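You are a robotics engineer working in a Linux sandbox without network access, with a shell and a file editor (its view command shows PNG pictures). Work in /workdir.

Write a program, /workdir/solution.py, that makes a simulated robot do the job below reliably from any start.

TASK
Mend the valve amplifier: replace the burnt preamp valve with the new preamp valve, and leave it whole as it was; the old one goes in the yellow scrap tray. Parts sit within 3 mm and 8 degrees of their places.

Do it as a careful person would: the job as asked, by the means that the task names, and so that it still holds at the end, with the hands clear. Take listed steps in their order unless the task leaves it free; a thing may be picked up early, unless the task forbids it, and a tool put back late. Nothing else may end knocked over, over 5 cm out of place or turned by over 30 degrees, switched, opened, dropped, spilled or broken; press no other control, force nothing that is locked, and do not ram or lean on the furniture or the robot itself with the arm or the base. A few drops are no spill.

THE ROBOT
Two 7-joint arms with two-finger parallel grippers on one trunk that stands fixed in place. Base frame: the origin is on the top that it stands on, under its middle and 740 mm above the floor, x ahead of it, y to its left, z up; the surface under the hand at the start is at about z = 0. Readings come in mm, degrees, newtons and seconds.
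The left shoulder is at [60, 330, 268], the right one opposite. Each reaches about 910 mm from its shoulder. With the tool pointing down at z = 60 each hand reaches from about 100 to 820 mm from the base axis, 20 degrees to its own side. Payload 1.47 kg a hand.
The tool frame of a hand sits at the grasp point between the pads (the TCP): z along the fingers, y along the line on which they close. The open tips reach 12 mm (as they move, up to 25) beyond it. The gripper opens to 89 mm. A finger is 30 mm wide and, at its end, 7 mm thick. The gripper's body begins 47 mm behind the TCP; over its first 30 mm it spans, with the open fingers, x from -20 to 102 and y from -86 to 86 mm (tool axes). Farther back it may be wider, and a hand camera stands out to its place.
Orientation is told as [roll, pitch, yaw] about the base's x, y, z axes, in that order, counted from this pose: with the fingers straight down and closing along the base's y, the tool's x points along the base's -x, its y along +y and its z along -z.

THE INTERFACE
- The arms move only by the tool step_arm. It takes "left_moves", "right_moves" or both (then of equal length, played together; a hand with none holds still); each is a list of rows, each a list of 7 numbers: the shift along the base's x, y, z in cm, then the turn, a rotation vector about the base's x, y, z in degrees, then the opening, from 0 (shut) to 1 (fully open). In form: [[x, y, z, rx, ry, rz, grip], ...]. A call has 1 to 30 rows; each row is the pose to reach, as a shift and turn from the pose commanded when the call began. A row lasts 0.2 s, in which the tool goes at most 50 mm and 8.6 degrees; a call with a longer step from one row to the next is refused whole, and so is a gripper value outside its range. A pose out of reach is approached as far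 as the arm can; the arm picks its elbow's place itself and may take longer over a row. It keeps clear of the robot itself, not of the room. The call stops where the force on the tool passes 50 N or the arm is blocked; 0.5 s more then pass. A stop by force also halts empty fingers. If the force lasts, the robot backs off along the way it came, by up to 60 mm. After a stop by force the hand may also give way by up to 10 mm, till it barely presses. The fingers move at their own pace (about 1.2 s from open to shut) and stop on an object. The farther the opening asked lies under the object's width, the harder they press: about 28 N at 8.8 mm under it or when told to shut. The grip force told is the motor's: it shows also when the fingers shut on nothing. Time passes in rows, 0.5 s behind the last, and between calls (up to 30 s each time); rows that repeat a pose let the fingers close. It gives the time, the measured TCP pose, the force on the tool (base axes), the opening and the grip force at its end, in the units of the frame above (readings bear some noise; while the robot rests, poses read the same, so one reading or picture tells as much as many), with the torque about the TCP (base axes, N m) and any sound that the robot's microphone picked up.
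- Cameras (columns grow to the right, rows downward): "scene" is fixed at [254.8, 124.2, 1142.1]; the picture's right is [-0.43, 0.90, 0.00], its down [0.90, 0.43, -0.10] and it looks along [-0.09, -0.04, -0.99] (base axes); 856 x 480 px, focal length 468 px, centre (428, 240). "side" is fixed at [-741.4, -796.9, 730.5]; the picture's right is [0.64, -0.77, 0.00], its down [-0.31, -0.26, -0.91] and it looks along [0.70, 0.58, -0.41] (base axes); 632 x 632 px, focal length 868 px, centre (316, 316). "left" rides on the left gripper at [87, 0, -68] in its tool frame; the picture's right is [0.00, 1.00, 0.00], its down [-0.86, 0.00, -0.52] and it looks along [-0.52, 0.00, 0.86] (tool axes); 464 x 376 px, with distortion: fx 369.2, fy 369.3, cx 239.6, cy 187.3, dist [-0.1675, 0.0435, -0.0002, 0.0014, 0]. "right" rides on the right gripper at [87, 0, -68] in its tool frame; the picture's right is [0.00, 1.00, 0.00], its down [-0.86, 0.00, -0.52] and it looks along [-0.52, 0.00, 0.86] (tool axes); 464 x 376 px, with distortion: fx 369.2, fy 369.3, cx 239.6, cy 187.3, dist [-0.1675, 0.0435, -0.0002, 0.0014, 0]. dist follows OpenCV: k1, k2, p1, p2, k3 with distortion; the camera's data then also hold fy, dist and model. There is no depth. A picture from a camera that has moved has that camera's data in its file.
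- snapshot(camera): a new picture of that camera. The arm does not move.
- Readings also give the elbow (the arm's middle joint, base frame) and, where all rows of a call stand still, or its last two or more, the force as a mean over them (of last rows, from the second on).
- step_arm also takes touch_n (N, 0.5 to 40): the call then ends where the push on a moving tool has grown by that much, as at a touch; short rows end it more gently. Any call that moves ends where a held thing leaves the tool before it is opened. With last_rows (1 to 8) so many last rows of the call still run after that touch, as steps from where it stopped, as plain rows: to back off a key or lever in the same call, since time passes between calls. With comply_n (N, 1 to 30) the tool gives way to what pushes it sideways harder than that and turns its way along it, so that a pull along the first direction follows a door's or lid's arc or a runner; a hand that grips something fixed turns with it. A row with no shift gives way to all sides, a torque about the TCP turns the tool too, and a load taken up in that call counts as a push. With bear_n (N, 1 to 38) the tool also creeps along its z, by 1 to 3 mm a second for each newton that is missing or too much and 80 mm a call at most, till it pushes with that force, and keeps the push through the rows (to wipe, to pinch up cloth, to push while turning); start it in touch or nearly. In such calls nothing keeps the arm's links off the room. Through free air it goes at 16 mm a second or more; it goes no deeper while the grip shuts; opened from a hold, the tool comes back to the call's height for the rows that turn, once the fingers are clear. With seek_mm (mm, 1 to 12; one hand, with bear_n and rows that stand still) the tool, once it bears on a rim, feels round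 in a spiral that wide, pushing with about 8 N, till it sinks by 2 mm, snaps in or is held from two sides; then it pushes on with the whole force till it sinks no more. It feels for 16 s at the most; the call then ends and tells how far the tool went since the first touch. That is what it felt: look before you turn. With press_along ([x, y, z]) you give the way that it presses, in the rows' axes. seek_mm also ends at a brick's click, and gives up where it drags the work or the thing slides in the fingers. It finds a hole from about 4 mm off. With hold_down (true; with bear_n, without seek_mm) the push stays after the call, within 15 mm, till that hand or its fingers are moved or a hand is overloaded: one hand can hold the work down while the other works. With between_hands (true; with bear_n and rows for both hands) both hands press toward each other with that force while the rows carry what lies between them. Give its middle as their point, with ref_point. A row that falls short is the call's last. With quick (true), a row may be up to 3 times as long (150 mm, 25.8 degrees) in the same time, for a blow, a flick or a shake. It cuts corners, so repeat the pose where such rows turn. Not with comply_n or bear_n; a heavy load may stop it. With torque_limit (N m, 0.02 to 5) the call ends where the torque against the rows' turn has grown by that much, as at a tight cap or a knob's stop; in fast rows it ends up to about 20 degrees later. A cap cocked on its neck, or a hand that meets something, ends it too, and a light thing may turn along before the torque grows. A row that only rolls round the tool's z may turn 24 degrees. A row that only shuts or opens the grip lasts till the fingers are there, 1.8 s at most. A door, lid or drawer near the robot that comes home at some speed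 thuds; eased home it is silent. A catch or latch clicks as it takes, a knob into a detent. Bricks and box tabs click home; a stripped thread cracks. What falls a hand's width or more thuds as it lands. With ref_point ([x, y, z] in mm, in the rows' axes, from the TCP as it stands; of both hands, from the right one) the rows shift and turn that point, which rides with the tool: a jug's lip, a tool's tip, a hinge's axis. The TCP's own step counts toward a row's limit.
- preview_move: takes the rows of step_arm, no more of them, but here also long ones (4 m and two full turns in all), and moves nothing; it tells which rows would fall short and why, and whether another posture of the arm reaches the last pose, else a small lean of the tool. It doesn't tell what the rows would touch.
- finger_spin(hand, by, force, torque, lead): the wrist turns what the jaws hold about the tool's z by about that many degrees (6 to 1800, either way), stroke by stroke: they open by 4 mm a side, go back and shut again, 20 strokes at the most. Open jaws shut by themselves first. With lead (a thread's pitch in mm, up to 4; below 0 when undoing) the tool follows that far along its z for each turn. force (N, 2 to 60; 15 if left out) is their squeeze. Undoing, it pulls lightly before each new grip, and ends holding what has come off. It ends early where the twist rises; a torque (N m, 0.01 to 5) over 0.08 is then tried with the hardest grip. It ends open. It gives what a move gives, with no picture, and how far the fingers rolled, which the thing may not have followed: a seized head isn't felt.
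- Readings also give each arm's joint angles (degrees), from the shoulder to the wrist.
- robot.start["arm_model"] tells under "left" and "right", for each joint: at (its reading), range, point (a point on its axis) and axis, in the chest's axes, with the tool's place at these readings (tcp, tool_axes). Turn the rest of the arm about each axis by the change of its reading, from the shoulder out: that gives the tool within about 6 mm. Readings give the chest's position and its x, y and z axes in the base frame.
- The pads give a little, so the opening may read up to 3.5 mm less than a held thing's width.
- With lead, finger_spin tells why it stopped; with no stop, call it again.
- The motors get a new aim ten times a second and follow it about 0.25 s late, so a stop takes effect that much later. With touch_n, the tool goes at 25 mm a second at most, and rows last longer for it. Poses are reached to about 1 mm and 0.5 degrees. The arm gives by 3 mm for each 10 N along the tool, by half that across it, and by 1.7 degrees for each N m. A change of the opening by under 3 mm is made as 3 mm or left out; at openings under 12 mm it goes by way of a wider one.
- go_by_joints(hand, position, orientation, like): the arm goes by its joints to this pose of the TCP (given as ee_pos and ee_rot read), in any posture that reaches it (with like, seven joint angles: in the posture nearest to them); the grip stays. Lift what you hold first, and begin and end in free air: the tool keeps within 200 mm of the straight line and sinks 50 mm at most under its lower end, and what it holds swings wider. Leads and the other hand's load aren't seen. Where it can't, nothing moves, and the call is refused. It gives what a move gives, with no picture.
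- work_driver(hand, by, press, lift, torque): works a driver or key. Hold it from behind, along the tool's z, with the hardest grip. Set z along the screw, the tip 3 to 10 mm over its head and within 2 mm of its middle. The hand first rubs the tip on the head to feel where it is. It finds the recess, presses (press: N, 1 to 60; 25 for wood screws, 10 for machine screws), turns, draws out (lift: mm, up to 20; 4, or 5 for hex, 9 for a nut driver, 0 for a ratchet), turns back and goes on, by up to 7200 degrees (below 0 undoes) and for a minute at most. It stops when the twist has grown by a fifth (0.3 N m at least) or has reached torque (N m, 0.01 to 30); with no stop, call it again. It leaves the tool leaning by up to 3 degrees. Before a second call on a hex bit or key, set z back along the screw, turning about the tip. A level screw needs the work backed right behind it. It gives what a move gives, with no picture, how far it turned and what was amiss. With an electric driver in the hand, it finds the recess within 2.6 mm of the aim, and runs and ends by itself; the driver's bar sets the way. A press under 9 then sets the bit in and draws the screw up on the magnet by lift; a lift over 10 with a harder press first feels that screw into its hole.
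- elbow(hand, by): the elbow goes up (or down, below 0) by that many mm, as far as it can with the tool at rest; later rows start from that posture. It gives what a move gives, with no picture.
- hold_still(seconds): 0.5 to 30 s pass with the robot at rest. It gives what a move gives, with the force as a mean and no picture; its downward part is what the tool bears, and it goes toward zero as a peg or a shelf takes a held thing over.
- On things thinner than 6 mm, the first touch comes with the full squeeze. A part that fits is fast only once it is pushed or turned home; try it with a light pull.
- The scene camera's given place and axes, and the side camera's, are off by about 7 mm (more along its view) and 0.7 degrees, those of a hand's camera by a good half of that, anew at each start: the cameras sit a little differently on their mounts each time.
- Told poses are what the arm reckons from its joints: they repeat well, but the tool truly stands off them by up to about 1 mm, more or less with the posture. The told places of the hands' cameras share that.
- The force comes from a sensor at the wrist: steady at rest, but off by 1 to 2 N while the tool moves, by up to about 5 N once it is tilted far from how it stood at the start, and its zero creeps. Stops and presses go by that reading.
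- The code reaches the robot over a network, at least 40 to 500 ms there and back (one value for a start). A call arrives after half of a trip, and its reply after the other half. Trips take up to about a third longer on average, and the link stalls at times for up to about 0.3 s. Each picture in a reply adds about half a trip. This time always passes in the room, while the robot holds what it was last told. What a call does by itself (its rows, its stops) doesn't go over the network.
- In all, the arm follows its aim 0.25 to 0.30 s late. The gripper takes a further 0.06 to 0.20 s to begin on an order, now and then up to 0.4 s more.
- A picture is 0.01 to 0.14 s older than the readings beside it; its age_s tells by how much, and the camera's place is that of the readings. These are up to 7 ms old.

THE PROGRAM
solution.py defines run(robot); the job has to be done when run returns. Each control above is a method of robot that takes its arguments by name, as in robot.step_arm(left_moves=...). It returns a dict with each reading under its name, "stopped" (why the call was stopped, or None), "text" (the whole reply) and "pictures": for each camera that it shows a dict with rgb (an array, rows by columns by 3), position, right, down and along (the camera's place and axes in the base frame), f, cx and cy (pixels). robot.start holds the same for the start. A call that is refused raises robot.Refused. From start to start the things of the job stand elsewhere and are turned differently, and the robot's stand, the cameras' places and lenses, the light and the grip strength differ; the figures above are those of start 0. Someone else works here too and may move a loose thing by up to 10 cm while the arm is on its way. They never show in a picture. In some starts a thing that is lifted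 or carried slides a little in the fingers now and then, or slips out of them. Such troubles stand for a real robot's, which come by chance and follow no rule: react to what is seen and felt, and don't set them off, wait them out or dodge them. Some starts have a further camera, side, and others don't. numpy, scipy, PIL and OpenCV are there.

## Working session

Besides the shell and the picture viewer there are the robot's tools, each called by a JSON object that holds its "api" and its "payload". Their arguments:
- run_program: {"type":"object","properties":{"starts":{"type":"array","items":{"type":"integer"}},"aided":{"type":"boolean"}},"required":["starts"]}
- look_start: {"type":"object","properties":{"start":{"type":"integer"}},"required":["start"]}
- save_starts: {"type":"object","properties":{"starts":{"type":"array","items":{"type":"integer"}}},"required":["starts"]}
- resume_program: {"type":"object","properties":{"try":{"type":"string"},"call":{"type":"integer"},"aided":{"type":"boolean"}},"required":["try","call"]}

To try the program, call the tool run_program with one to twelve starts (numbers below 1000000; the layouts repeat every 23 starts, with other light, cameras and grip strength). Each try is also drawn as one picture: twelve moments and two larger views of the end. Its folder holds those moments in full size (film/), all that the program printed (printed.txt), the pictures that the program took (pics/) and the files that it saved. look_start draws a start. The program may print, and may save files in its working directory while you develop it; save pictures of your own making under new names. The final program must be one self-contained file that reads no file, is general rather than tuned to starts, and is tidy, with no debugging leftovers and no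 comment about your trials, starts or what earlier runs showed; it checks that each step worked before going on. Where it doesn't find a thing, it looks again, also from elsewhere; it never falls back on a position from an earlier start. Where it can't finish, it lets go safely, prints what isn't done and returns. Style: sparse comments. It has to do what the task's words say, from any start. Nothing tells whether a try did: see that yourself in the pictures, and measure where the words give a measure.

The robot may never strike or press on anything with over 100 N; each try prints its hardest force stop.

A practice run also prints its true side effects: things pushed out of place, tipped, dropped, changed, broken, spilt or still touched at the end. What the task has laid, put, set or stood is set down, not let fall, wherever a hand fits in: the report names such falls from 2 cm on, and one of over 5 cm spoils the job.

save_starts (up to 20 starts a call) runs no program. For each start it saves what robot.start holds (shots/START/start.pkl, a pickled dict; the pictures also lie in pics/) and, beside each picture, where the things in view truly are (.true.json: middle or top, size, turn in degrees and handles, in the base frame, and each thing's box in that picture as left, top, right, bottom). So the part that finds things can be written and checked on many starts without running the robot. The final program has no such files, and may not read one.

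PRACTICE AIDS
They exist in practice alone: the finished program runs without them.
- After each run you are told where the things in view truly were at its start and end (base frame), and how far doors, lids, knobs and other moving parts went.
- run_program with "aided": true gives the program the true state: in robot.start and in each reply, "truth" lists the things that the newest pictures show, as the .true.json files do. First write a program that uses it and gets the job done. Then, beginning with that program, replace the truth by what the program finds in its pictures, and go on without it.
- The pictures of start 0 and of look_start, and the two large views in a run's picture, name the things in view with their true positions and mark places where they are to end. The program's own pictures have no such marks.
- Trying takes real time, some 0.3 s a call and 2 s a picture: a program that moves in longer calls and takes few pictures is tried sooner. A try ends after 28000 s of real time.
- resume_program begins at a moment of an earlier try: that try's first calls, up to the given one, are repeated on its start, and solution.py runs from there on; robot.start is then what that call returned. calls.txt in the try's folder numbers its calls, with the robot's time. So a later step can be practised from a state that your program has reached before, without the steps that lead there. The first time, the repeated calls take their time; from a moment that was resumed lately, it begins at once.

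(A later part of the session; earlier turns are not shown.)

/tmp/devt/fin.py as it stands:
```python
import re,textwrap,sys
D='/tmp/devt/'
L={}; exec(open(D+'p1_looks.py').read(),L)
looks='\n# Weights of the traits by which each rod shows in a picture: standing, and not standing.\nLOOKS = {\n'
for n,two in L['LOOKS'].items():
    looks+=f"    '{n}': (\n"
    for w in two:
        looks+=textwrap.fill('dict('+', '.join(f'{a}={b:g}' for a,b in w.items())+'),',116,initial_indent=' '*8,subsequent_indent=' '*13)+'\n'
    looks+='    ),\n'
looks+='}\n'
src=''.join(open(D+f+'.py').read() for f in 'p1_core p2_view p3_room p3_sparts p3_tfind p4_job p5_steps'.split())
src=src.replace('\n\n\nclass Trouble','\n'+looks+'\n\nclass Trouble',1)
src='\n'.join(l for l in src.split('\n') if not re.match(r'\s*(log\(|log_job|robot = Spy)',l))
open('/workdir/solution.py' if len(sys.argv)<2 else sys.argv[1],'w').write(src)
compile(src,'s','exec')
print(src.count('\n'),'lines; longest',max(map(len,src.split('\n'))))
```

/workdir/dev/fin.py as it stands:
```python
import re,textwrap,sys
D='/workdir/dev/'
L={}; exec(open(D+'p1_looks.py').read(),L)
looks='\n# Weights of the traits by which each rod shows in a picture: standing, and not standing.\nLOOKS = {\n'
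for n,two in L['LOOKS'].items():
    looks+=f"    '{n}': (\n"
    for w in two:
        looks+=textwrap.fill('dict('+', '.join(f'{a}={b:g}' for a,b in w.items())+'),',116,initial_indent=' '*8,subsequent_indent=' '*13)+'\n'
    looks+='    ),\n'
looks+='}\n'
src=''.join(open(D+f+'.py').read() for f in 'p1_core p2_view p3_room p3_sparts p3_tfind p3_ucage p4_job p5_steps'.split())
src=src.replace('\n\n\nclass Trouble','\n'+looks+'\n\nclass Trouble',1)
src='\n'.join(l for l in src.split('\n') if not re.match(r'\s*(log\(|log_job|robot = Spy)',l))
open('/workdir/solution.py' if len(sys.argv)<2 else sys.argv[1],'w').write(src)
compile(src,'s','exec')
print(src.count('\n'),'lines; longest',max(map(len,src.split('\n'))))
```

```bash
cd /workdir/dev; python3 fin.py; python3 /tmp/unused.py /workdir/solution.py; awk 'length>120' /workdir/solution.py; grep -nE "log\(|Spy|truth|open\(|hook" /workdir/solution.py; grep -n "#" /workdir/solution.py; head -50 /workdir/solution.py; mkdir -p old/k; cp p*.py old/k/; cp /workdir/solution.py old/final_054.py
```

```text
1611 lines; longest 120
unused in outline 388 {'view'}
unused in way_out 512 {'T'}
unused in outline 550 {'view'}
unused in outline 653 {'view'}
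unused in outline 684 {'view'}
unused defs set()
unused attrs set()
unused names {'_'}
unused imports set()
undefined set()
310:    logs = np.log(np.float32(rgb) + 10)
20:# Weights of the traits by which each rod shows in a picture: standing, and not standing.
494:    # How far it may be off (mm along, degrees about x, y, z): where it rests, once gripped, after a carry, at home.
1217:                # A steeply tilted hand has to point across the arm, or the elbow swings out.
1222:                    # A rod is easiest to stand up when it lies with its head toward the arm.
"""Replaces the burnt preamp valve of the amplifier, with the left arm and its camera."""
import copy
from itertools import product
from operator import itemgetter

import cv2
import numpy as np
from scipy import ndimage
from scipy.spatial.transform import Rotation

UP = np.array([0., 0., 1.])
DOWN = np.diag([-1., 1., -1.])
OPEN = 88.9
DECK = 60.
HOVER = 42.
TALL = 800.
NEAR, WIDE, FAR = (7, 4, 2, 2), (12, 7, 4, 2, 2), (20, 12, 7, 4, 2, 2)
LIGHTER, REDDER, WARMER = np.array([[.3, .5, .2], [.7, -.7, 0], [.7, .1, -.6]])

# Weights of the traits by which each rod shows in a picture: standing, and not standing.
LOOKS = {
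    'new valve': (
        dict(busy_cap=4.8, busy_body=1.3, busy_ground=-4, tint=-6.9, band=-1.5, core=0.5, sharp_side=3.5,
             dark_head=4.6, sharp_head=5.3, dark_foot=-3.2, sharp_foot=5.7, dark_neck=2.5, sharp_neck=3.7, rings=1,
             busy_pins=-0.3, bias=-21.3),
        dict(busy_cap=5.6, busy_body=-0.4, busy_ground=-1.3, tint=-4.7, cap=1.3, core=1.2, sharp_side=0.6,
             dark_head=4, sharp_head=3.5, dark_foot=0.7, sharp_foot=3.8, dark_neck=-0.3, sharp_neck=0.9, rings=6.2,
             pins=1.9, busy_pins=1.1, busy_pip=3.7, busy_beyond=-1.3, bright_pins=1.8, stripe=4.1, bias=-19.2),
    ),
    'burnt valve': (
        dict(tint=1.4, cap=2.2, band=-1.9, core=-0.9, sharp_side=1.2, dark_head=-2.7, sharp_head=0.9,
             sharp_foot=1.3, dark_neck=-1.5, rings=3, bias=-12.2),
        dict(cap=1.4, band=-3.4, dark_side=2.1, sharp_side=2.8, dark_head=-3.8, sharp_head=1.4, sharp_foot=1.7,
             dark_neck=-3, rings=-1.4, pip=-0.6, comb_cap=-1.8, busy_pins=0.9, busy_pip=1.9, bright_pins=0.5,
             stripe=1.9, bias=-18.2),
    ),
    'shield': (
        dict(dark_side=-0.4, sharp_side=1.5, dark_head=-3.6, sharp_head=0.5, dark_neck=-3.8, sharp_neck=1.2,
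             hole=5.2, streak=-0.5, bias=-11.1),
        dict(tint=-2.2, cap=-1.3, band=0.7, core=2, dark_side=-3.6, dark_head=0.6, sharp_head=-1.8, sharp_foot=2.2,
             sharp_neck=8.3, hole=7.4, face_lip=-6, mouth=7.9, lip=7.9, mouth_spot=-3.9, face_seen=-1.5,
             mouth_seen=-3, ends=5.9, comb=9.6, streak=2.6, bias=-19.1),
    ),
}


class Trouble(Exception):
    pass
```

{"api": "run_program", "payload": {"starts": [1024,1025,1026,1027,1028,1029,1030,1031,1032,1033,1034,1035]}}

```text
start 1024: the program ran to its end; ended at 310 s after 183 calls; force stops 0; side effects: none; picture: runs/054_start1024/film.png
truly, at the start (base frame, mm): new preamp valve middle [143.0, -159.0, 27.0], turned 72.0 degrees; power valve middle [135.0, 20.0, 100.0], turned -90.0 degrees; rectifier valve middle [135.0, -36.0, 96.0], turned -90.0 degrees; valve shield middle [135.0, 76.0, 89.0], turned -90.0 degrees; valve cage middle [135.0, 20.0, 115.0], turned -90.0 degrees; yellow scrap tray top [265.0, -332.0, 4.0], turned 90.0 degrees; amplifier leaflet middle [447.0, 134.0, 133.0], turned -90.0 degrees; valve amplifier middle [158.0, 20.0, 59.0], turned -90.0 degrees; blue mini plug middle [374.0, -222.0, 5.0], turned 90.0 degrees; blue mini plug middle [374.0, -258.0, 5.0], turned 90.0 degrees; blue mini plug middle [374.0, -188.0, 5.0], turned 90.0 degrees; blue mini plug middle [374.0, -292.0, 5.0], turned 90.0 degrees; yellow scrap tray middle [265.0, -332.0, 13.0], turned -90.0 degrees; blue mini plug middle [374.0, -152.0, 5.0], turned 90.0 degrees; blue mini plug middle [374.0, -328.0, 5.0], turned 90.0 degrees; blue harness lead middle [449.0, -240.0, 2.0]
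truly, at the end (base frame, mm): new preamp valve middle [135.0, 76.0, 89.0], turned -89.0 degrees; power valve middle [135.0, 20.0, 100.0], turned -90.0 degrees; rectifier valve middle [135.0, -36.0, 96.0], turned -90.0 degrees; valve shield middle [135.0, 76.0, 89.0], turned -93.0 degrees; valve cage middle [135.0, 20.0, 115.0], turned -90.0 degrees; burnt preamp valve middle [267.0, -333.0, 31.0], turned -89.0 degrees; yellow scrap tray top [265.0, -332.0, 4.0], turned 90.0 degrees; valve amplifier middle [158.0, 20.0, 59.0], turned -90.0 degrees; spare valve board middle [88.0, -187.0, 11.0], turned -88.0 degrees; amplifier leaflet middle [447.0, 134.0, 133.0], turned -90.0 degrees; blue mini plug middle [374.0, -152.0, 5.0], turned 90.0 degrees; blue mini plug middle [374.0, -188.0, 5.0], turned 90.0 degrees
The amplifier is mended.

start 1025: the program ran to its end; ended at 408 s after 210 calls; force stops 0; side effects: none; picture: runs/054_start1025/film.png
truly, at the start (base frame, mm): new preamp valve middle [120.0, -114.0, 39.0], turned -14.0 degrees; valve cage middle [135.0, 70.0, 115.0], turned -90.0 degrees; yellow scrap tray top [265.0, -282.0, 4.0], turned 90.0 degrees; blue mini plug middle [374.0, -138.0, 5.0], turned 90.0 degrees; blue mini plug middle [374.0, -102.0, 5.0], turned 90.0 degrees; blue mini plug middle [374.0, -172.0, 5.0], turned 90.0 degrees; blue mini plug middle [374.0, -208.0, 5.0], turned 90.0 degrees; blue harness lead middle [449.0, -120.0, 2.0]; blue harness lead middle [449.0, -190.0, 2.0]; blue mini plug middle [374.0, -242.0, 5.0], turned 90.0 degrees; amplifier leaflet middle [458.0, 159.0, 133.0], turned -72.0 degrees; blue mini plug middle [374.0, -278.0, 5.0], turned 90.0 degrees; blue harness lead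 middle [449.0, -260.0, 2.0]; yellow scrap tray middle [265.0, -282.0, 13.0], turned -90.0 degrees; valve amplifier middle [158.0, 70.0, 59.0], turned -90.0 degrees; spare valve board middle [94.0, -155.0, 11.0], turned -86.0 degrees
truly, at the end (base frame, mm): new preamp valve middle [135.0, 126.0, 89.0], turned -90.0 degrees; valve cage middle [135.0, 70.0, 115.0], turned -90.0 degrees; burnt preamp valve middle [268.0, -283.0, 31.0], turned -107.0 degrees; yellow scrap tray top [265.0, -282.0, 4.0], turned 90.0 degrees; valve amplifier middle [158.0, 70.0, 59.0], turned -90.0 degrees; spare valve board middle [94.0, -155.0, 11.0], turned -86.0 degrees; amplifier leaflet middle [458.0, 159.0, 133.0], turned -72.0 degrees; blue mini plug middle [374.0, -102.0, 5.0], turned 90.0 degrees; blue mini plug middle [374.0, -138.0, 5.0], turned 90.0 degrees
Trouble: the arm was stopped on its way.
The amplifier is mended.

start 1026: the program ran to its end; ended at 304 s after 181 calls; force stops 0; side effects: none; picture: runs/054_start1026/film.png
truly, at the start (base frame, mm): new preamp valve middle [117.0, -235.0, 39.0], turned 1.0 degrees; power valve middle [135.0, 20.0, 100.0], turned -90.0 degrees; rectifier valve middle [135.0, -36.0, 96.0], turned -90.0 degrees; valve shield middle [135.0, 76.0, 89.0], turned -90.0 degrees; valve cage middle [135.0, 20.0, 115.0], turned -90.0 degrees; yellow scrap tray top [265.0, -332.0, 4.0], turned 90.0 degrees; amplifier leaflet middle [447.0, 83.0, 133.0], turned -87.0 degrees; blue mini plug middle [374.0, -292.0, 5.0], turned 90.0 degrees; blue mini plug middle [374.0, -258.0, 5.0], turned 90.0 degrees; blue mini plug middle [374.0, -328.0, 5.0], turned 90.0 degrees; blue mini plug middle [374.0,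 -222.0, 5.0], turned 90.0 degrees; valve amplifier middle [158.0, 20.0, 59.0], turned -90.0 degrees; blue mini plug middle [374.0, -188.0, 5.0], turned 90.0 degrees; blue harness lead middle [449.0, -309.0, 2.0]; blue harness lead middle [449.0, -239.0, 2.0]; yellow scrap tray middle [265.0, -332.0, 13.0], turned -90.0 degrees
truly, at the end (base frame, mm): new preamp valve middle [135.0, 76.0, 89.0], turned -89.0 degrees; power valve middle [135.0, 20.0, 100.0], turned -90.0 degrees; rectifier valve middle [135.0, -36.0, 96.0], turned -90.0 degrees; valve shield middle [135.0, 76.0, 89.0], turned -91.0 degrees; valve cage middle [135.0, 20.0, 115.0], turned -90.0 degrees; burnt preamp valve middle [267.0, -334.0, 31.0], turned -88.0 degrees; yellow scrap tray top [265.0, -332.0, 4.0], turned 90.0 degrees; valve amplifier middle [158.0, 20.0, 59.0], turned -90.0 degrees; spare valve board middle [113.0, -206.0, 11.0], turned -97.0 degrees; amplifier leaflet middle [447.0, 83.0, 133.0], turned -87.0 degrees; blue mini plug middle [374.0, -152.0, 5.0], turned 90.0 degrees; blue mini plug middle [374.0, -188.0, 5.0], turned 90.0 degrees
The amplifier is mended.

start 1027: the program ran to its end; ended at 356 s after 184 calls; force stops 0; side effects: none; picture: runs/054_start1027/film.png
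truly, at the start (base frame, mm): new preamp valve middle [104.0, -179.0, 39.0], turned -86.0 degrees; power valve middle [135.0, 20.0, 100.0], turned -90.0 degrees; rectifier valve middle [135.0, -36.0, 96.0], turned -90.0 degrees; valve shield middle [135.0, 76.0, 89.0], turned -90.0 degrees; valve cage middle [135.0, 20.0, 115.0], turned -90.0 degrees; yellow scrap tray top [265.0, -332.0, 4.0], turned 90.0 degrees; amplifier leaflet middle [466.0, 103.0, 133.0], turned -92.0 degrees; valve amplifier middle [158.0, 20.0, 59.0], turned -90.0 degrees; blue mini plug middle [374.0, -222.0, 5.0], turned 90.0 degrees; blue mini plug middle [374.0, -258.0, 5.0], turned 90.0 degrees; blue mini plug middle [374.0, -188.0, 5.0], turned 90.0 degrees; blue mini plug middle [374.0, -292.0, 5.0], turned 90.0 degrees; blue mini plug middle [374.0, -152.0, 5.0], turned 90.0 degrees; yellow scrap tray middle [265.0, -332.0, 13.0], turned -90.0 degrees
truly, at the end (base frame, mm): new preamp valve middle [135.0, 76.0, 89.0], turned -89.0 degrees; power valve middle [135.0, 20.0, 100.0], turned -90.0 degrees; rectifier valve middle [135.0, -36.0, 96.0], turned -90.0 degrees; valve shield middle [135.0, 76.0, 89.0], turned -94.0 degrees; valve cage middle [135.0, 20.0, 115.0], turned -90.0 degrees; burnt preamp valve middle [265.0, -333.0, 31.0], turned -88.0 degrees; yellow scrap tray top [265.0, -332.0, 4.0], turned 90.0 degrees; valve amplifier middle [158.0, 20.0, 59.0], turned -90.0 degrees; spare valve board middle [109.0, -214.0, 11.0], turned -80.0 degrees; amplifier leaflet middle [466.0, 103.0, 133.0], turned -92.0 degrees; blue mini plug middle [374.0, -152.0, 5.0], turned 90.0 degrees; blue mini plug middle [374.0, -188.0, 5.0], turned 90.0 degrees
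Trouble: the arm was stopped on its way.
The amplifier is mended.

start 1028: the program ran to its end; ended at 324 s after 196 calls; force stops 0; side effects: none; picture: runs/054_start1028/film.png
truly, at the start (base frame, mm): new preamp valve middle [156.0, -268.0, 27.0], turned -16.0 degrees; valve cage middle [135.0, 20.0, 115.0], turned -90.0 degrees; yellow scrap tray top [265.0, -332.0, 4.0], turned 90.0 degrees; blue mini plug middle [374.0, -328.0, 5.0], turned 90.0 degrees; blue harness lead middle [449.0, -310.0, 2.0]; blue mini plug middle [374.0, -292.0, 5.0], turned 90.0 degrees; amplifier leaflet middle [456.0, 192.0, 133.0], turned -95.0 degrees; blue mini plug middle [374.0, -258.0, 5.0], turned 90.0 degrees; yellow scrap tray middle [265.0, -332.0, 13.0], turned -90.0 degrees; valve amplifier middle [158.0, 20.0, 59.0], turned -90.0 degrees; blue harness lead middle [449.0, -240.0, 2.0]; blue mini plug middle [374.0, -222.0, 5.0], turned 90.0 degrees; blue mini plug middle [374.0, -188.0, 5.0], turned 90.0 degrees; blue harness lead middle [449.0, -170.0, 2.0]; blue mini plug middle [374.0, -152.0, 5.0], turned 90.0 degrees
truly, at the end (base frame, mm): new preamp valve middle [135.0, 76.0, 89.0], turned -90.0 degrees; valve cage middle [135.0, 20.0, 115.0], turned -90.0 degrees; burnt preamp valve middle [264.0, -330.0, 31.0], turned -92.0 degrees; yellow scrap tray top [265.0, -332.0, 4.0], turned 90.0 degrees; valve amplifier middle [158.0, 20.0, 59.0], turned -90.0 degrees; spare valve board middle [100.0, -210.0, 11.0], turned -90.0 degrees; amplifier leaflet middle [456.0, 192.0, 133.0], turned -95.0 degrees; blue mini plug middle [374.0, -152.0, 5.0], turned 90.0 degrees; blue mini plug middle [374.0, -188.0, 5.0], turned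 90.0 degrees
The amplifier is mended.

start 1029: the program ran to its end; ended at 411 s after 204 calls; force stops 0; side effects: none; picture: runs/054_start1029/film.png
truly, at the start (base frame, mm): new preamp valve middle [131.0, -238.0, 39.0], turned 111.0 degrees; power valve middle [135.0, 20.0, 100.0], turned -90.0 degrees; valve shield middle [135.0, 76.0, 89.0], turned -90.0 degrees; valve cage middle [135.0, 20.0, 115.0], turned -90.0 degrees; yellow scrap tray top [265.0, -332.0, 4.0], turned 90.0 degrees; amplifier leaflet middle [445.0, 134.0, 133.0], turned -94.0 degrees; blue mini plug middle [374.0, -292.0, 5.0], turned 90.0 degrees; blue mini plug middle [374.0, -328.0, 5.0], turned 90.0 degrees; blue mini plug middle [374.0, -258.0, 5.0], turned 90.0 degrees; blue mini plug middle [374.0, -222.0, 5.0], turned 90.0 degrees; yellow scrap tray middle [265.0, -332.0, 13.0], turned -90.0 degrees; blue harness lead middle [449.0, -309.0, 2.0]; blue mini plug middle [374.0, -188.0, 5.0], turned 90.0 degrees; blue harness lead middle [449.0, -239.0, 2.0]; blue mini plug middle [374.0, -152.0, 5.0], turned 90.0 degrees; blue harness lead middle [449.0, -169.0, 2.0]
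truly, at the end (base frame, mm): power valve middle [135.0, 20.0, 100.0], turned -90.0 degrees; valve shield middle [135.0, 76.0, 89.0], turned -99.0 degrees; valve cage middle [135.0, 20.0, 115.0], turned -90.0 degrees; burnt preamp valve middle [267.0, -333.0, 31.0], turned -99.0 degrees; yellow scrap tray top [265.0, -332.0, 4.0], turned 90.0 degrees; valve amplifier middle [158.0, 20.0, 59.0], turned -90.0 degrees; spare valve board middle [116.0, -203.0, 11.0], turned -80.0 degrees; amplifier leaflet middle [445.0, 134.0, 133.0], turned -94.0 degrees; blue mini plug middle [374.0, -152.0, 5.0], turned 90.0 degrees; blue mini plug middle [374.0, -188.0, 5.0], turned 90.0 degrees
Trouble: the cage did not come up.
The amplifier is mended.

start 1030: the program ran to its end; ended at 362 s after 223 calls; force stops 0; side effects: none; picture: runs/054_start1030/film.png
truly, at the start (base frame, mm): new preamp valve middle [35.0, -217.0, 10.0], turned 95.0 degrees; power valve middle [135.0, 20.0, 100.0], turned -90.0 degrees; rectifier valve middle [135.0, -36.0, 96.0], turned -90.0 degrees; valve shield middle [135.0, 76.0, 89.0], turned -90.0 degrees; valve cage middle [135.0, 20.0, 115.0], turned -90.0 degrees; yellow scrap tray top [265.0, -332.0, 4.0], turned 90.0 degrees; amplifier leaflet middle [447.0, 123.0, 133.0], turned -94.0 degrees; valve amplifier middle [158.0, 20.0, 59.0], turned -90.0 degrees; blue mini plug middle [374.0, -328.0, 5.0], turned 90.0 degrees; blue harness lead middle [449.0, -310.0, 2.0]; blue mini plug middle [374.0, -292.0, 5.0], turned 90.0 degrees; blue mini plug middle [374.0, -258.0, 5.0], turned 90.0 degrees; yellow scrap tray middle [265.0, -332.0, 13.0], turned -90.0 degrees; blue harness lead middle [449.0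, -240.0, 2.0]; blue mini plug middle [374.0, -222.0, 5.0], turned 90.0 degrees; blue mini plug middle [374.0, -152.0, 5.0], turned 90.0 degrees
truly, at the end (base frame, mm): new preamp valve middle [134.0, 76.0, 89.0], turned -90.0 degrees; power valve middle [135.0, 20.0, 100.0], turned -90.0 degrees; rectifier valve middle [135.0, -36.0, 96.0], turned -90.0 degrees; valve shield middle [135.0, 76.0, 89.0], turned -97.0 degrees; valve cage middle [135.0, 20.0, 115.0], turned -90.0 degrees; burnt preamp valve middle [266.0, -334.0, 31.0], turned -88.0 degrees; yellow scrap tray top [265.0, -332.0, 4.0], turned 90.0 degrees; valve amplifier middle [158.0, 20.0, 59.0], turned -90.0 degrees; spare valve board middle [126.0, -211.0, 11.0], turned -80.0 degrees; amplifier leaflet middle [447.0, 123.0, 133.0], turned -94.0 degrees; blue mini plug middle [374.0, -152.0, 5.0], turned 90.0 degrees; blue mini plug middle [374.0, -188.0, 5.0], turned 90.0 degrees
The amplifier is mended.

start 1031: the program ran to its end; ended at 1109 s after 689 calls; force stops 0; side effects: none; picture: runs/054_start1031/film.png
truly, at the start (base frame, mm): new preamp valve middle [195.0, -240.0, 10.0], turned 97.0 degrees; valve cage middle [135.0, 20.0, 115.0], turned -90.0 degrees; yellow scrap tray top [265.0, -332.0, 4.0], turned 90.0 degrees; amplifier leaflet middle [443.0, 84.0, 133.0], turned -87.0 degrees; blue mini plug middle [374.0, -222.0, 5.0], turned 90.0 degrees; blue mini plug middle [374.0, -258.0, 5.0], turned 90.0 degrees; blue mini plug middle [374.0, -188.0, 5.0], turned 90.0 degrees; blue mini plug middle [374.0, -292.0, 5.0], turned 90.0 degrees; blue mini plug middle [374.0, -152.0, 5.0], turned 90.0 degrees; yellow scrap tray middle [265.0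, -332.0, 13.0], turned -90.0 degrees; blue mini plug middle [374.0, -328.0, 5.0], turned 90.0 degrees; valve amplifier middle [158.0, 20.0, 59.0], turned -90.0 degrees; blue harness lead middle [449.0, -239.0, 2.0]; blue harness lead middle [449.0, -169.0, 2.0]; blue harness lead middle [449.0, -309.0, 2.0]
truly, at the end (base frame, mm): new preamp valve middle [195.0, -240.0, 10.0], turned 97.0 degrees; power valve middle [135.0, 20.0, 100.0], turned -90.0 degrees; rectifier valve middle [135.0, -36.0, 96.0], turned -90.0 degrees; valve shield middle [60.0, 248.0, 13.0], turned -14.0 degrees; valve cage middle [294.0, 483.0, 55.0], turned -90.0 degrees; burnt preamp valve middle [135.0, 76.0, 89.0], turned -90.0 degrees; yellow scrap tray top [265.0, -332.0, 4.0], turned 90.0 degrees; red mini plug middle [374.0, 651.0, 5.0], turned 90.0 degrees
Trouble: the arm was stopped on its way.
Trouble: the shield is nowhere to be seen.
Trouble: the shield is nowhere to be seen.
Trouble: the shield is nowhere to be seen.
Trouble: the shield is nowhere to be seen.
Trouble: the shield is nowhere to be seen.
Not done: take the shield off, put the burnt valve in the scrap tray, fit the new valve, put the shield back, put the cage back.

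start 1032: the program ran to its end; ended at 356 s after 196 calls; force stops 0; side effects: none; picture: runs/054_start1032/film.png
truly, at the start (base frame, mm): new preamp valve middle [108.0, -210.0, 27.0], turned 6.0 degrees; power valve middle [135.0, 70.0, 100.0], turned -90.0 degrees; rectifier valve middle [135.0, 14.0, 96.0], turned -90.0 degrees; valve shield middle [135.0, 126.0, 89.0], turned -90.0 degrees; valve cage middle [135.0, 70.0, 115.0], turned -90.0 degrees; yellow scrap tray top [265.0, -282.0, 4.0], turned 90.0 degrees; amplifier leaflet middle [444.0, 186.0, 133.0], turned -93.0 degrees; valve amplifier middle [158.0, 70.0, 59.0], turned -90.0 degrees; blue mini plug middle [374.0, -172.0, 5.0], turned 90.0 degrees; blue mini plug middle [374.0, -138.0, 5.0], turned 90.0 degrees; blue mini plug middle [374.0, -208.0, 5.0], turned 90.0 degrees; blue mini plug middle [374.0, -102.0, 5.0], turned 90.0 degrees; blue mini plug middle [374.0, -242.0, 5.0], turned 90.0 degrees; blue mini plug middle [374.0, -278.0, 5.0], turned 90.0 degrees; blue harness lead middle [449.0, -189.0, 2.0]
truly, at the end (base frame, mm): new preamp valve middle [135.0, 126.0, 89.0], turned -91.0 degrees; power valve middle [135.0, 70.0, 100.0], turned -90.0 degrees; rectifier valve middle [135.0, 14.0, 96.0], turned -90.0 degrees; valve shield middle [135.0, 126.0, 89.0], turned -93.0 degrees; valve cage middle [135.0, 70.0, 115.0], turned -90.0 degrees; burnt preamp valve middle [266.0, -282.0, 31.0], turned -104.0 degrees; yellow scrap tray top [265.0, -282.0, 4.0], turned 90.0 degrees; valve amplifier middle [158.0, 70.0, 59.0], turned -90.0 degrees; spare valve board middle [116.0, -149.0, 11.0], turned -98.0 degrees; amplifier leaflet middle [444.0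, 186.0, 133.0], turned -93.0 degrees
The amplifier is mended.

start 1033: the program ran to its end; ended at 617 s after 297 calls; force stops 0; side effects: none; picture: runs/054_start1033/film.png
truly, at the start (base frame, mm): new preamp valve middle [146.0, -201.0, 39.0], turned 45.0 degrees; rectifier valve middle [135.0, -36.0, 96.0], turned -90.0 degrees; valve cage middle [135.0, 20.0, 115.0], turned -90.0 degrees; yellow scrap tray top [265.0, -332.0, 4.0], turned 90.0 degrees; amplifier leaflet middle [464.0, 131.0, 133.0], turned -85.0 degrees; valve amplifier middle [158.0, 20.0, 59.0], turned -90.0 degrees; yellow scrap tray middle [265.0, -332.0, 13.0], turned -90.0 degrees; blue mini plug middle [374.0, -258.0, 5.0], turned 90.0 degrees; blue mini plug middle [374.0, -292.0, 5.0], turned 90.0 degrees; blue mini plug middle [374.0, -222.0, 5.0], turned 90.0 degrees; blue mini plug middle [374.0, -328.0, 5.0], turned 90.0 degrees; blue mini plug middle [374.0, -152.0, 5.0], turned 90.0 degrees; blue mini plug middle [374.0, -188.0, 5.0], turned 90.0 degrees; blue harness lead middle [449.0, -239.0, 2.0]; blue harness lead middle [449.0, -309.0, 2.0]
truly, at the end (base frame, mm): new preamp valve middle [135.0, 76.0, 89.0], turned -89.0 degrees; rectifier valve middle [135.0, -36.0, 96.0], turned -90.0 degrees; valve cage middle [135.0, 20.0, 115.0], turned -90.0 degrees; burnt preamp valve middle [267.0, -332.0, 31.0], turned -88.0 degrees; yellow scrap tray top [265.0, -332.0, 4.0], turned 90.0 degrees; valve amplifier middle [158.0, 20.0, 59.0], turned -90.0 degrees; spare valve board middle [110.0, -197.0, 11.0], turned -89.0 degrees; amplifier leaflet middle [479.0, 130.0, 133.0], turned -89.0 degrees; blue mini plug middle [374.0,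 -152.0, 5.0], turned 90.0 degrees; blue mini plug middle [374.0, -188.0, 5.0], turned 90.0 degrees
Trouble: the arm was stopped on its way.
Trouble: the arm was stopped on its way.
Trouble: the fingers met something over the cage.
The amplifier is mended.

start 1034: the program ran to its end; ended at 323 s after 184 calls; force stops 0; side effects: none; picture: runs/054_start1034/film.png
truly, at the start (base frame, mm): new preamp valve middle [156.0, -260.0, 39.0], turned 83.0 degrees; power valve middle [135.0, 20.0, 100.0], turned -90.0 degrees; rectifier valve middle [135.0, -36.0, 96.0], turned -90.0 degrees; valve shield middle [135.0, 76.0, 89.0], turned -90.0 degrees; valve cage middle [135.0, 20.0, 115.0], turned -90.0 degrees; yellow scrap tray top [265.0, -332.0, 4.0], turned 90.0 degrees; amplifier leaflet middle [459.0, 124.0, 133.0], turned -87.0 degrees; valve amplifier middle [158.0, 20.0, 59.0], turned -90.0 degrees; yellow scrap tray middle [265.0, -332.0, 13.0], turned -90.0 degrees
truly, at the end (base frame, mm): new preamp valve middle [135.0, 76.0, 89.0], turned -91.0 degrees; power valve middle [135.0, 20.0, 100.0], turned -90.0 degrees; rectifier valve middle [135.0, -36.0, 96.0], turned -90.0 degrees; valve shield middle [135.0, 76.0, 89.0], turned -89.0 degrees; valve cage middle [135.0, 20.0, 115.0], turned -90.0 degrees; burnt preamp valve middle [268.0, -333.0, 31.0], turned -88.0 degrees; yellow scrap tray top [265.0, -332.0, 4.0], turned 90.0 degrees; valve amplifier middle [158.0, 20.0, 59.0], turned -90.0 degrees; spare valve board middle [130.0, -218.0, 11.0], turned -85.0 degrees; amplifier leaflet middle [459.0, 124.0, 133.0], turned -87.0 degrees; blue mini plug middle [374.0, -152.0, 5.0], turned 90.0 degrees; blue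 mini plug middle [374.0, -188.0, 5.0], turned 90.0 degrees
The amplifier is mended.

start 1035: the program ran to its end; ended at 341 s after 180 calls; force stops 0; side effects: none; picture: runs/054_start1035/film.png
truly, at the start (base frame, mm): new preamp valve middle [107.0, -235.0, 39.0], turned -140.0 degrees; power valve middle [135.0, 20.0, 100.0], turned -90.0 degrees; rectifier valve middle [135.0, -36.0, 96.0], turned -90.0 degrees; valve cage middle [135.0, 20.0, 115.0], turned -90.0 degrees; yellow scrap tray top [265.0, -332.0, 4.0], turned 90.0 degrees; amplifier leaflet middle [458.0, 176.0, 133.0], turned -109.0 degrees; blue mini plug middle [374.0, -292.0, 5.0], turned 90.0 degrees; blue mini plug middle [374.0, -328.0, 5.0], turned 90.0 degrees; blue mini plug middle [374.0, -152.0, 5.0], turned 90.0 degrees; blue harness lead middle [449.0, -169.0, 2.0]; blue mini plug middle [374.0, -258.0, 5.0], turned 90.0 degrees; yellow scrap tray middle [265.0, -332.0, 13.0], turned -90.0 degrees; blue mini plug middle [374.0, -222.0, 5.0], turned 90.0 degrees; blue harness lead middle [449.0, -309.0, 2.0]; blue mini plug middle [374.0, -188.0, 5.0], turned 90.0 degrees; blue harness lead middle [449.0, -239.0, 2.0]
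truly, at the end (base frame, mm): new preamp valve middle [135.0, 76.0, 89.0], turned -92.0 degrees; power valve middle [135.0, 20.0, 100.0], turned -90.0 degrees; rectifier valve middle [135.0, -36.0, 96.0], turned -90.0 degrees; valve cage middle [135.0, 20.0, 115.0], turned -90.0 degrees; burnt preamp valve middle [267.0, -333.0, 31.0], turned -92.0 degrees; yellow scrap tray top [265.0, -332.0, 4.0], turned 90.0 degrees; valve amplifier middle [158.0, 20.0, 59.0], turned -90.0 degrees; spare valve board middle [111.0, -202.0, 11.0], turned -77.0 degrees; amplifier leaflet middle [458.0, 176.0, 133.0], turned -109.0 degrees; blue mini plug middle [374.0, -152.0, 5.0], turned 90.0 degrees; blue mini plug middle [374.0, -188.0, 5.0], turned 90.0 degrees
The amplifier is mended.
```

View /workdir/runs/054_start1031/film.png

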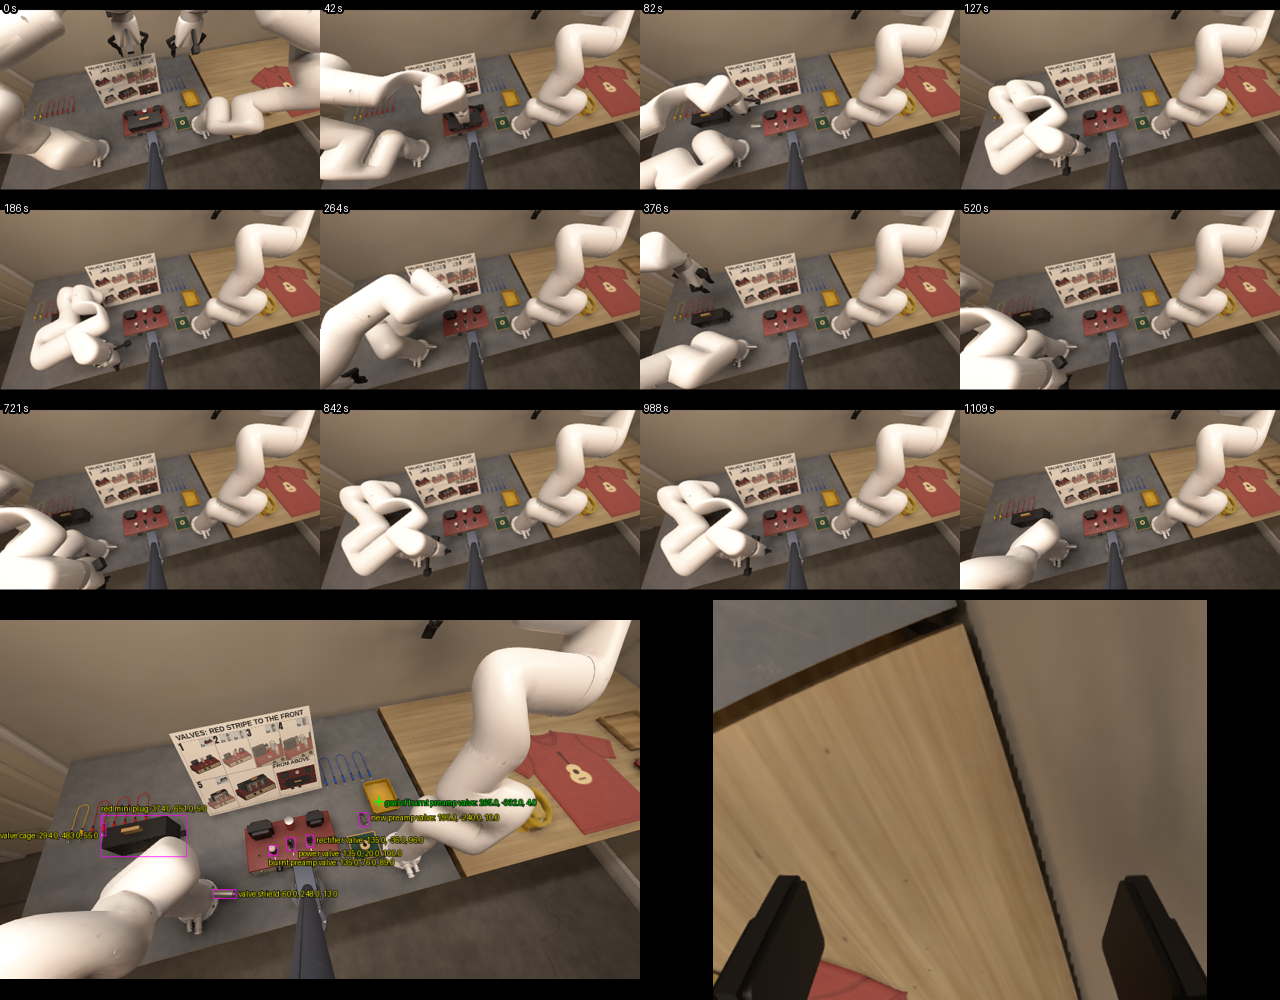

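View /workdir/runs/054_start1033/film.png

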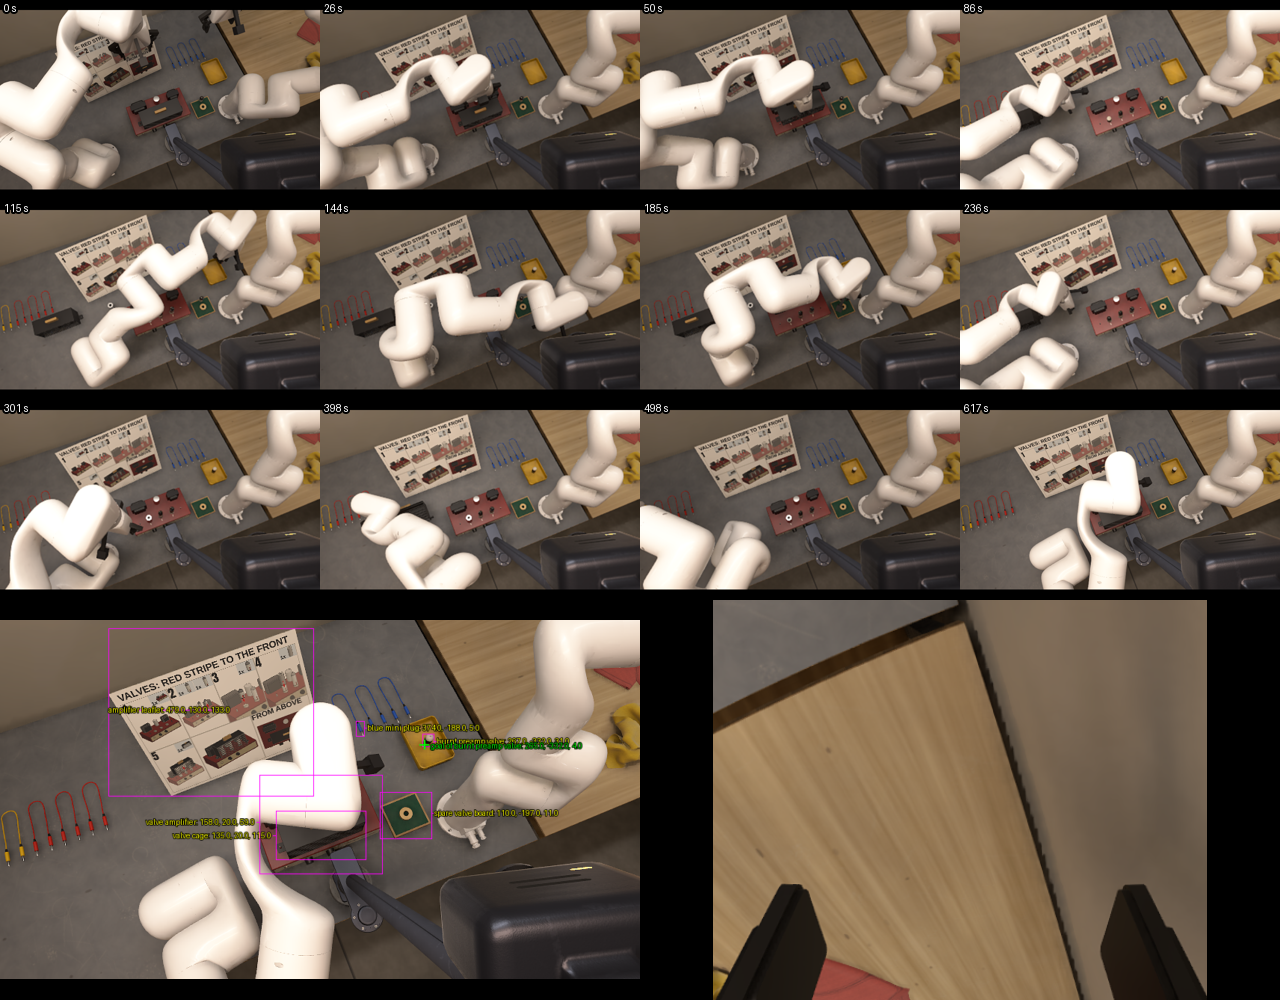

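```bash
cd /workdir/runs/054_start1031; sed -n 1,75p calls.txt | cut -c1-250; ls pics | grep png | head -40 | tr '\n' ' '
```

```text
1 2.5 s go_by_joints
2 4.8 s go_by_joints
3 5.8 s step_arm
4 8.8 s go_by_joints
5 9.1 s snapshot
6 12.2 s go_by_joints
7 12.5 s snapshot
8 15.1 s go_by_joints
9 15.4 s snapshot
10 18.2 s preview_move
11 21.7 s step_arm
12 22.0 s snapshot
13 22.6 s preview_move
14 25.9 s step_arm
15 26.2 s snapshot
16 26.9 s preview_move
17 30.6 s step_arm
18 30.9 s snapshot
19 35.2 s step_arm
20 35.7 s preview_move
21 37.1 s step_arm
22 37.5 s snapshot
23 38.9 s step_arm
24 41.8 s step_arm
25 43.5 s step_arm
26 43.8 s snapshot
27 48.5 s step_arm
28 49.2 s preview_move
29 53.7 s step_arm
30 56.8 s step_arm
31 58.3 s step_arm
32 60.1 s step_arm
33 61.6 s step_arm
34 63.2 s elbow
35 63.8 s preview_move
36 67.7 s step_arm
37 68.0 s snapshot
38 69.4 s step_arm
39 72.3 s step_arm
40 74.0 s step_arm
41 74.3 s snapshot
42 78.2 s step_arm
43 78.7 s preview_move
44 82.1 s step_arm
45 85.2 s step_arm
46 87.1 s step_arm
47 87.6 s preview_move
48 91.1 s step_arm
49 91.5 s snapshot
50 92.1 s preview_move
51 95.4 s step_arm
52 95.7 s snapshot
53 96.4 s preview_move
54 100.9 s step_arm
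55 101.2 s snapshot
56 105.2 s preview_move
57 108.7 s step_arm
58 109.0 s snapshot
59 109.7 s preview_move
60 113.4 s step_arm
61 113.7 s snapshot
62 115.0 s elbow
63 115.6 s preview_move
64 120.4 s step_arm
65 120.7 s snapshot
66 127.4 s elbow
67 127.9 s preview_move
68 128.2 s preview_move
69 128.6 s preview_move
70 130.5 s elbow
71 131.0 s preview_move
72 134.9 s step_arm
73 135.2 s snapshot
74 136.1 s preview_move
75 141.4 s step_arm
000_left.png 000_right.png 000_scene.png 000_side.png 006_left.png 009_left.png 011_left.png 015_left.png 019_left.png 022_left.png 027_left.png 032_left.png 047_left.png 052_left.png 062_left.png 066_left.png 070_left.png 074_left.png 077_left.png 082_left.png 092_left.png 097_left.png 101_left.png 105_left.png 109_left.png 113_left.png 117_left.png 122_left.png 126_left.png 131_left.png 134_left.png 139_left.png 145_left.png 149_left.png 153_left.png 158_left.png 162_left.png 165_left.png 177_left.png 180_left.png 
```

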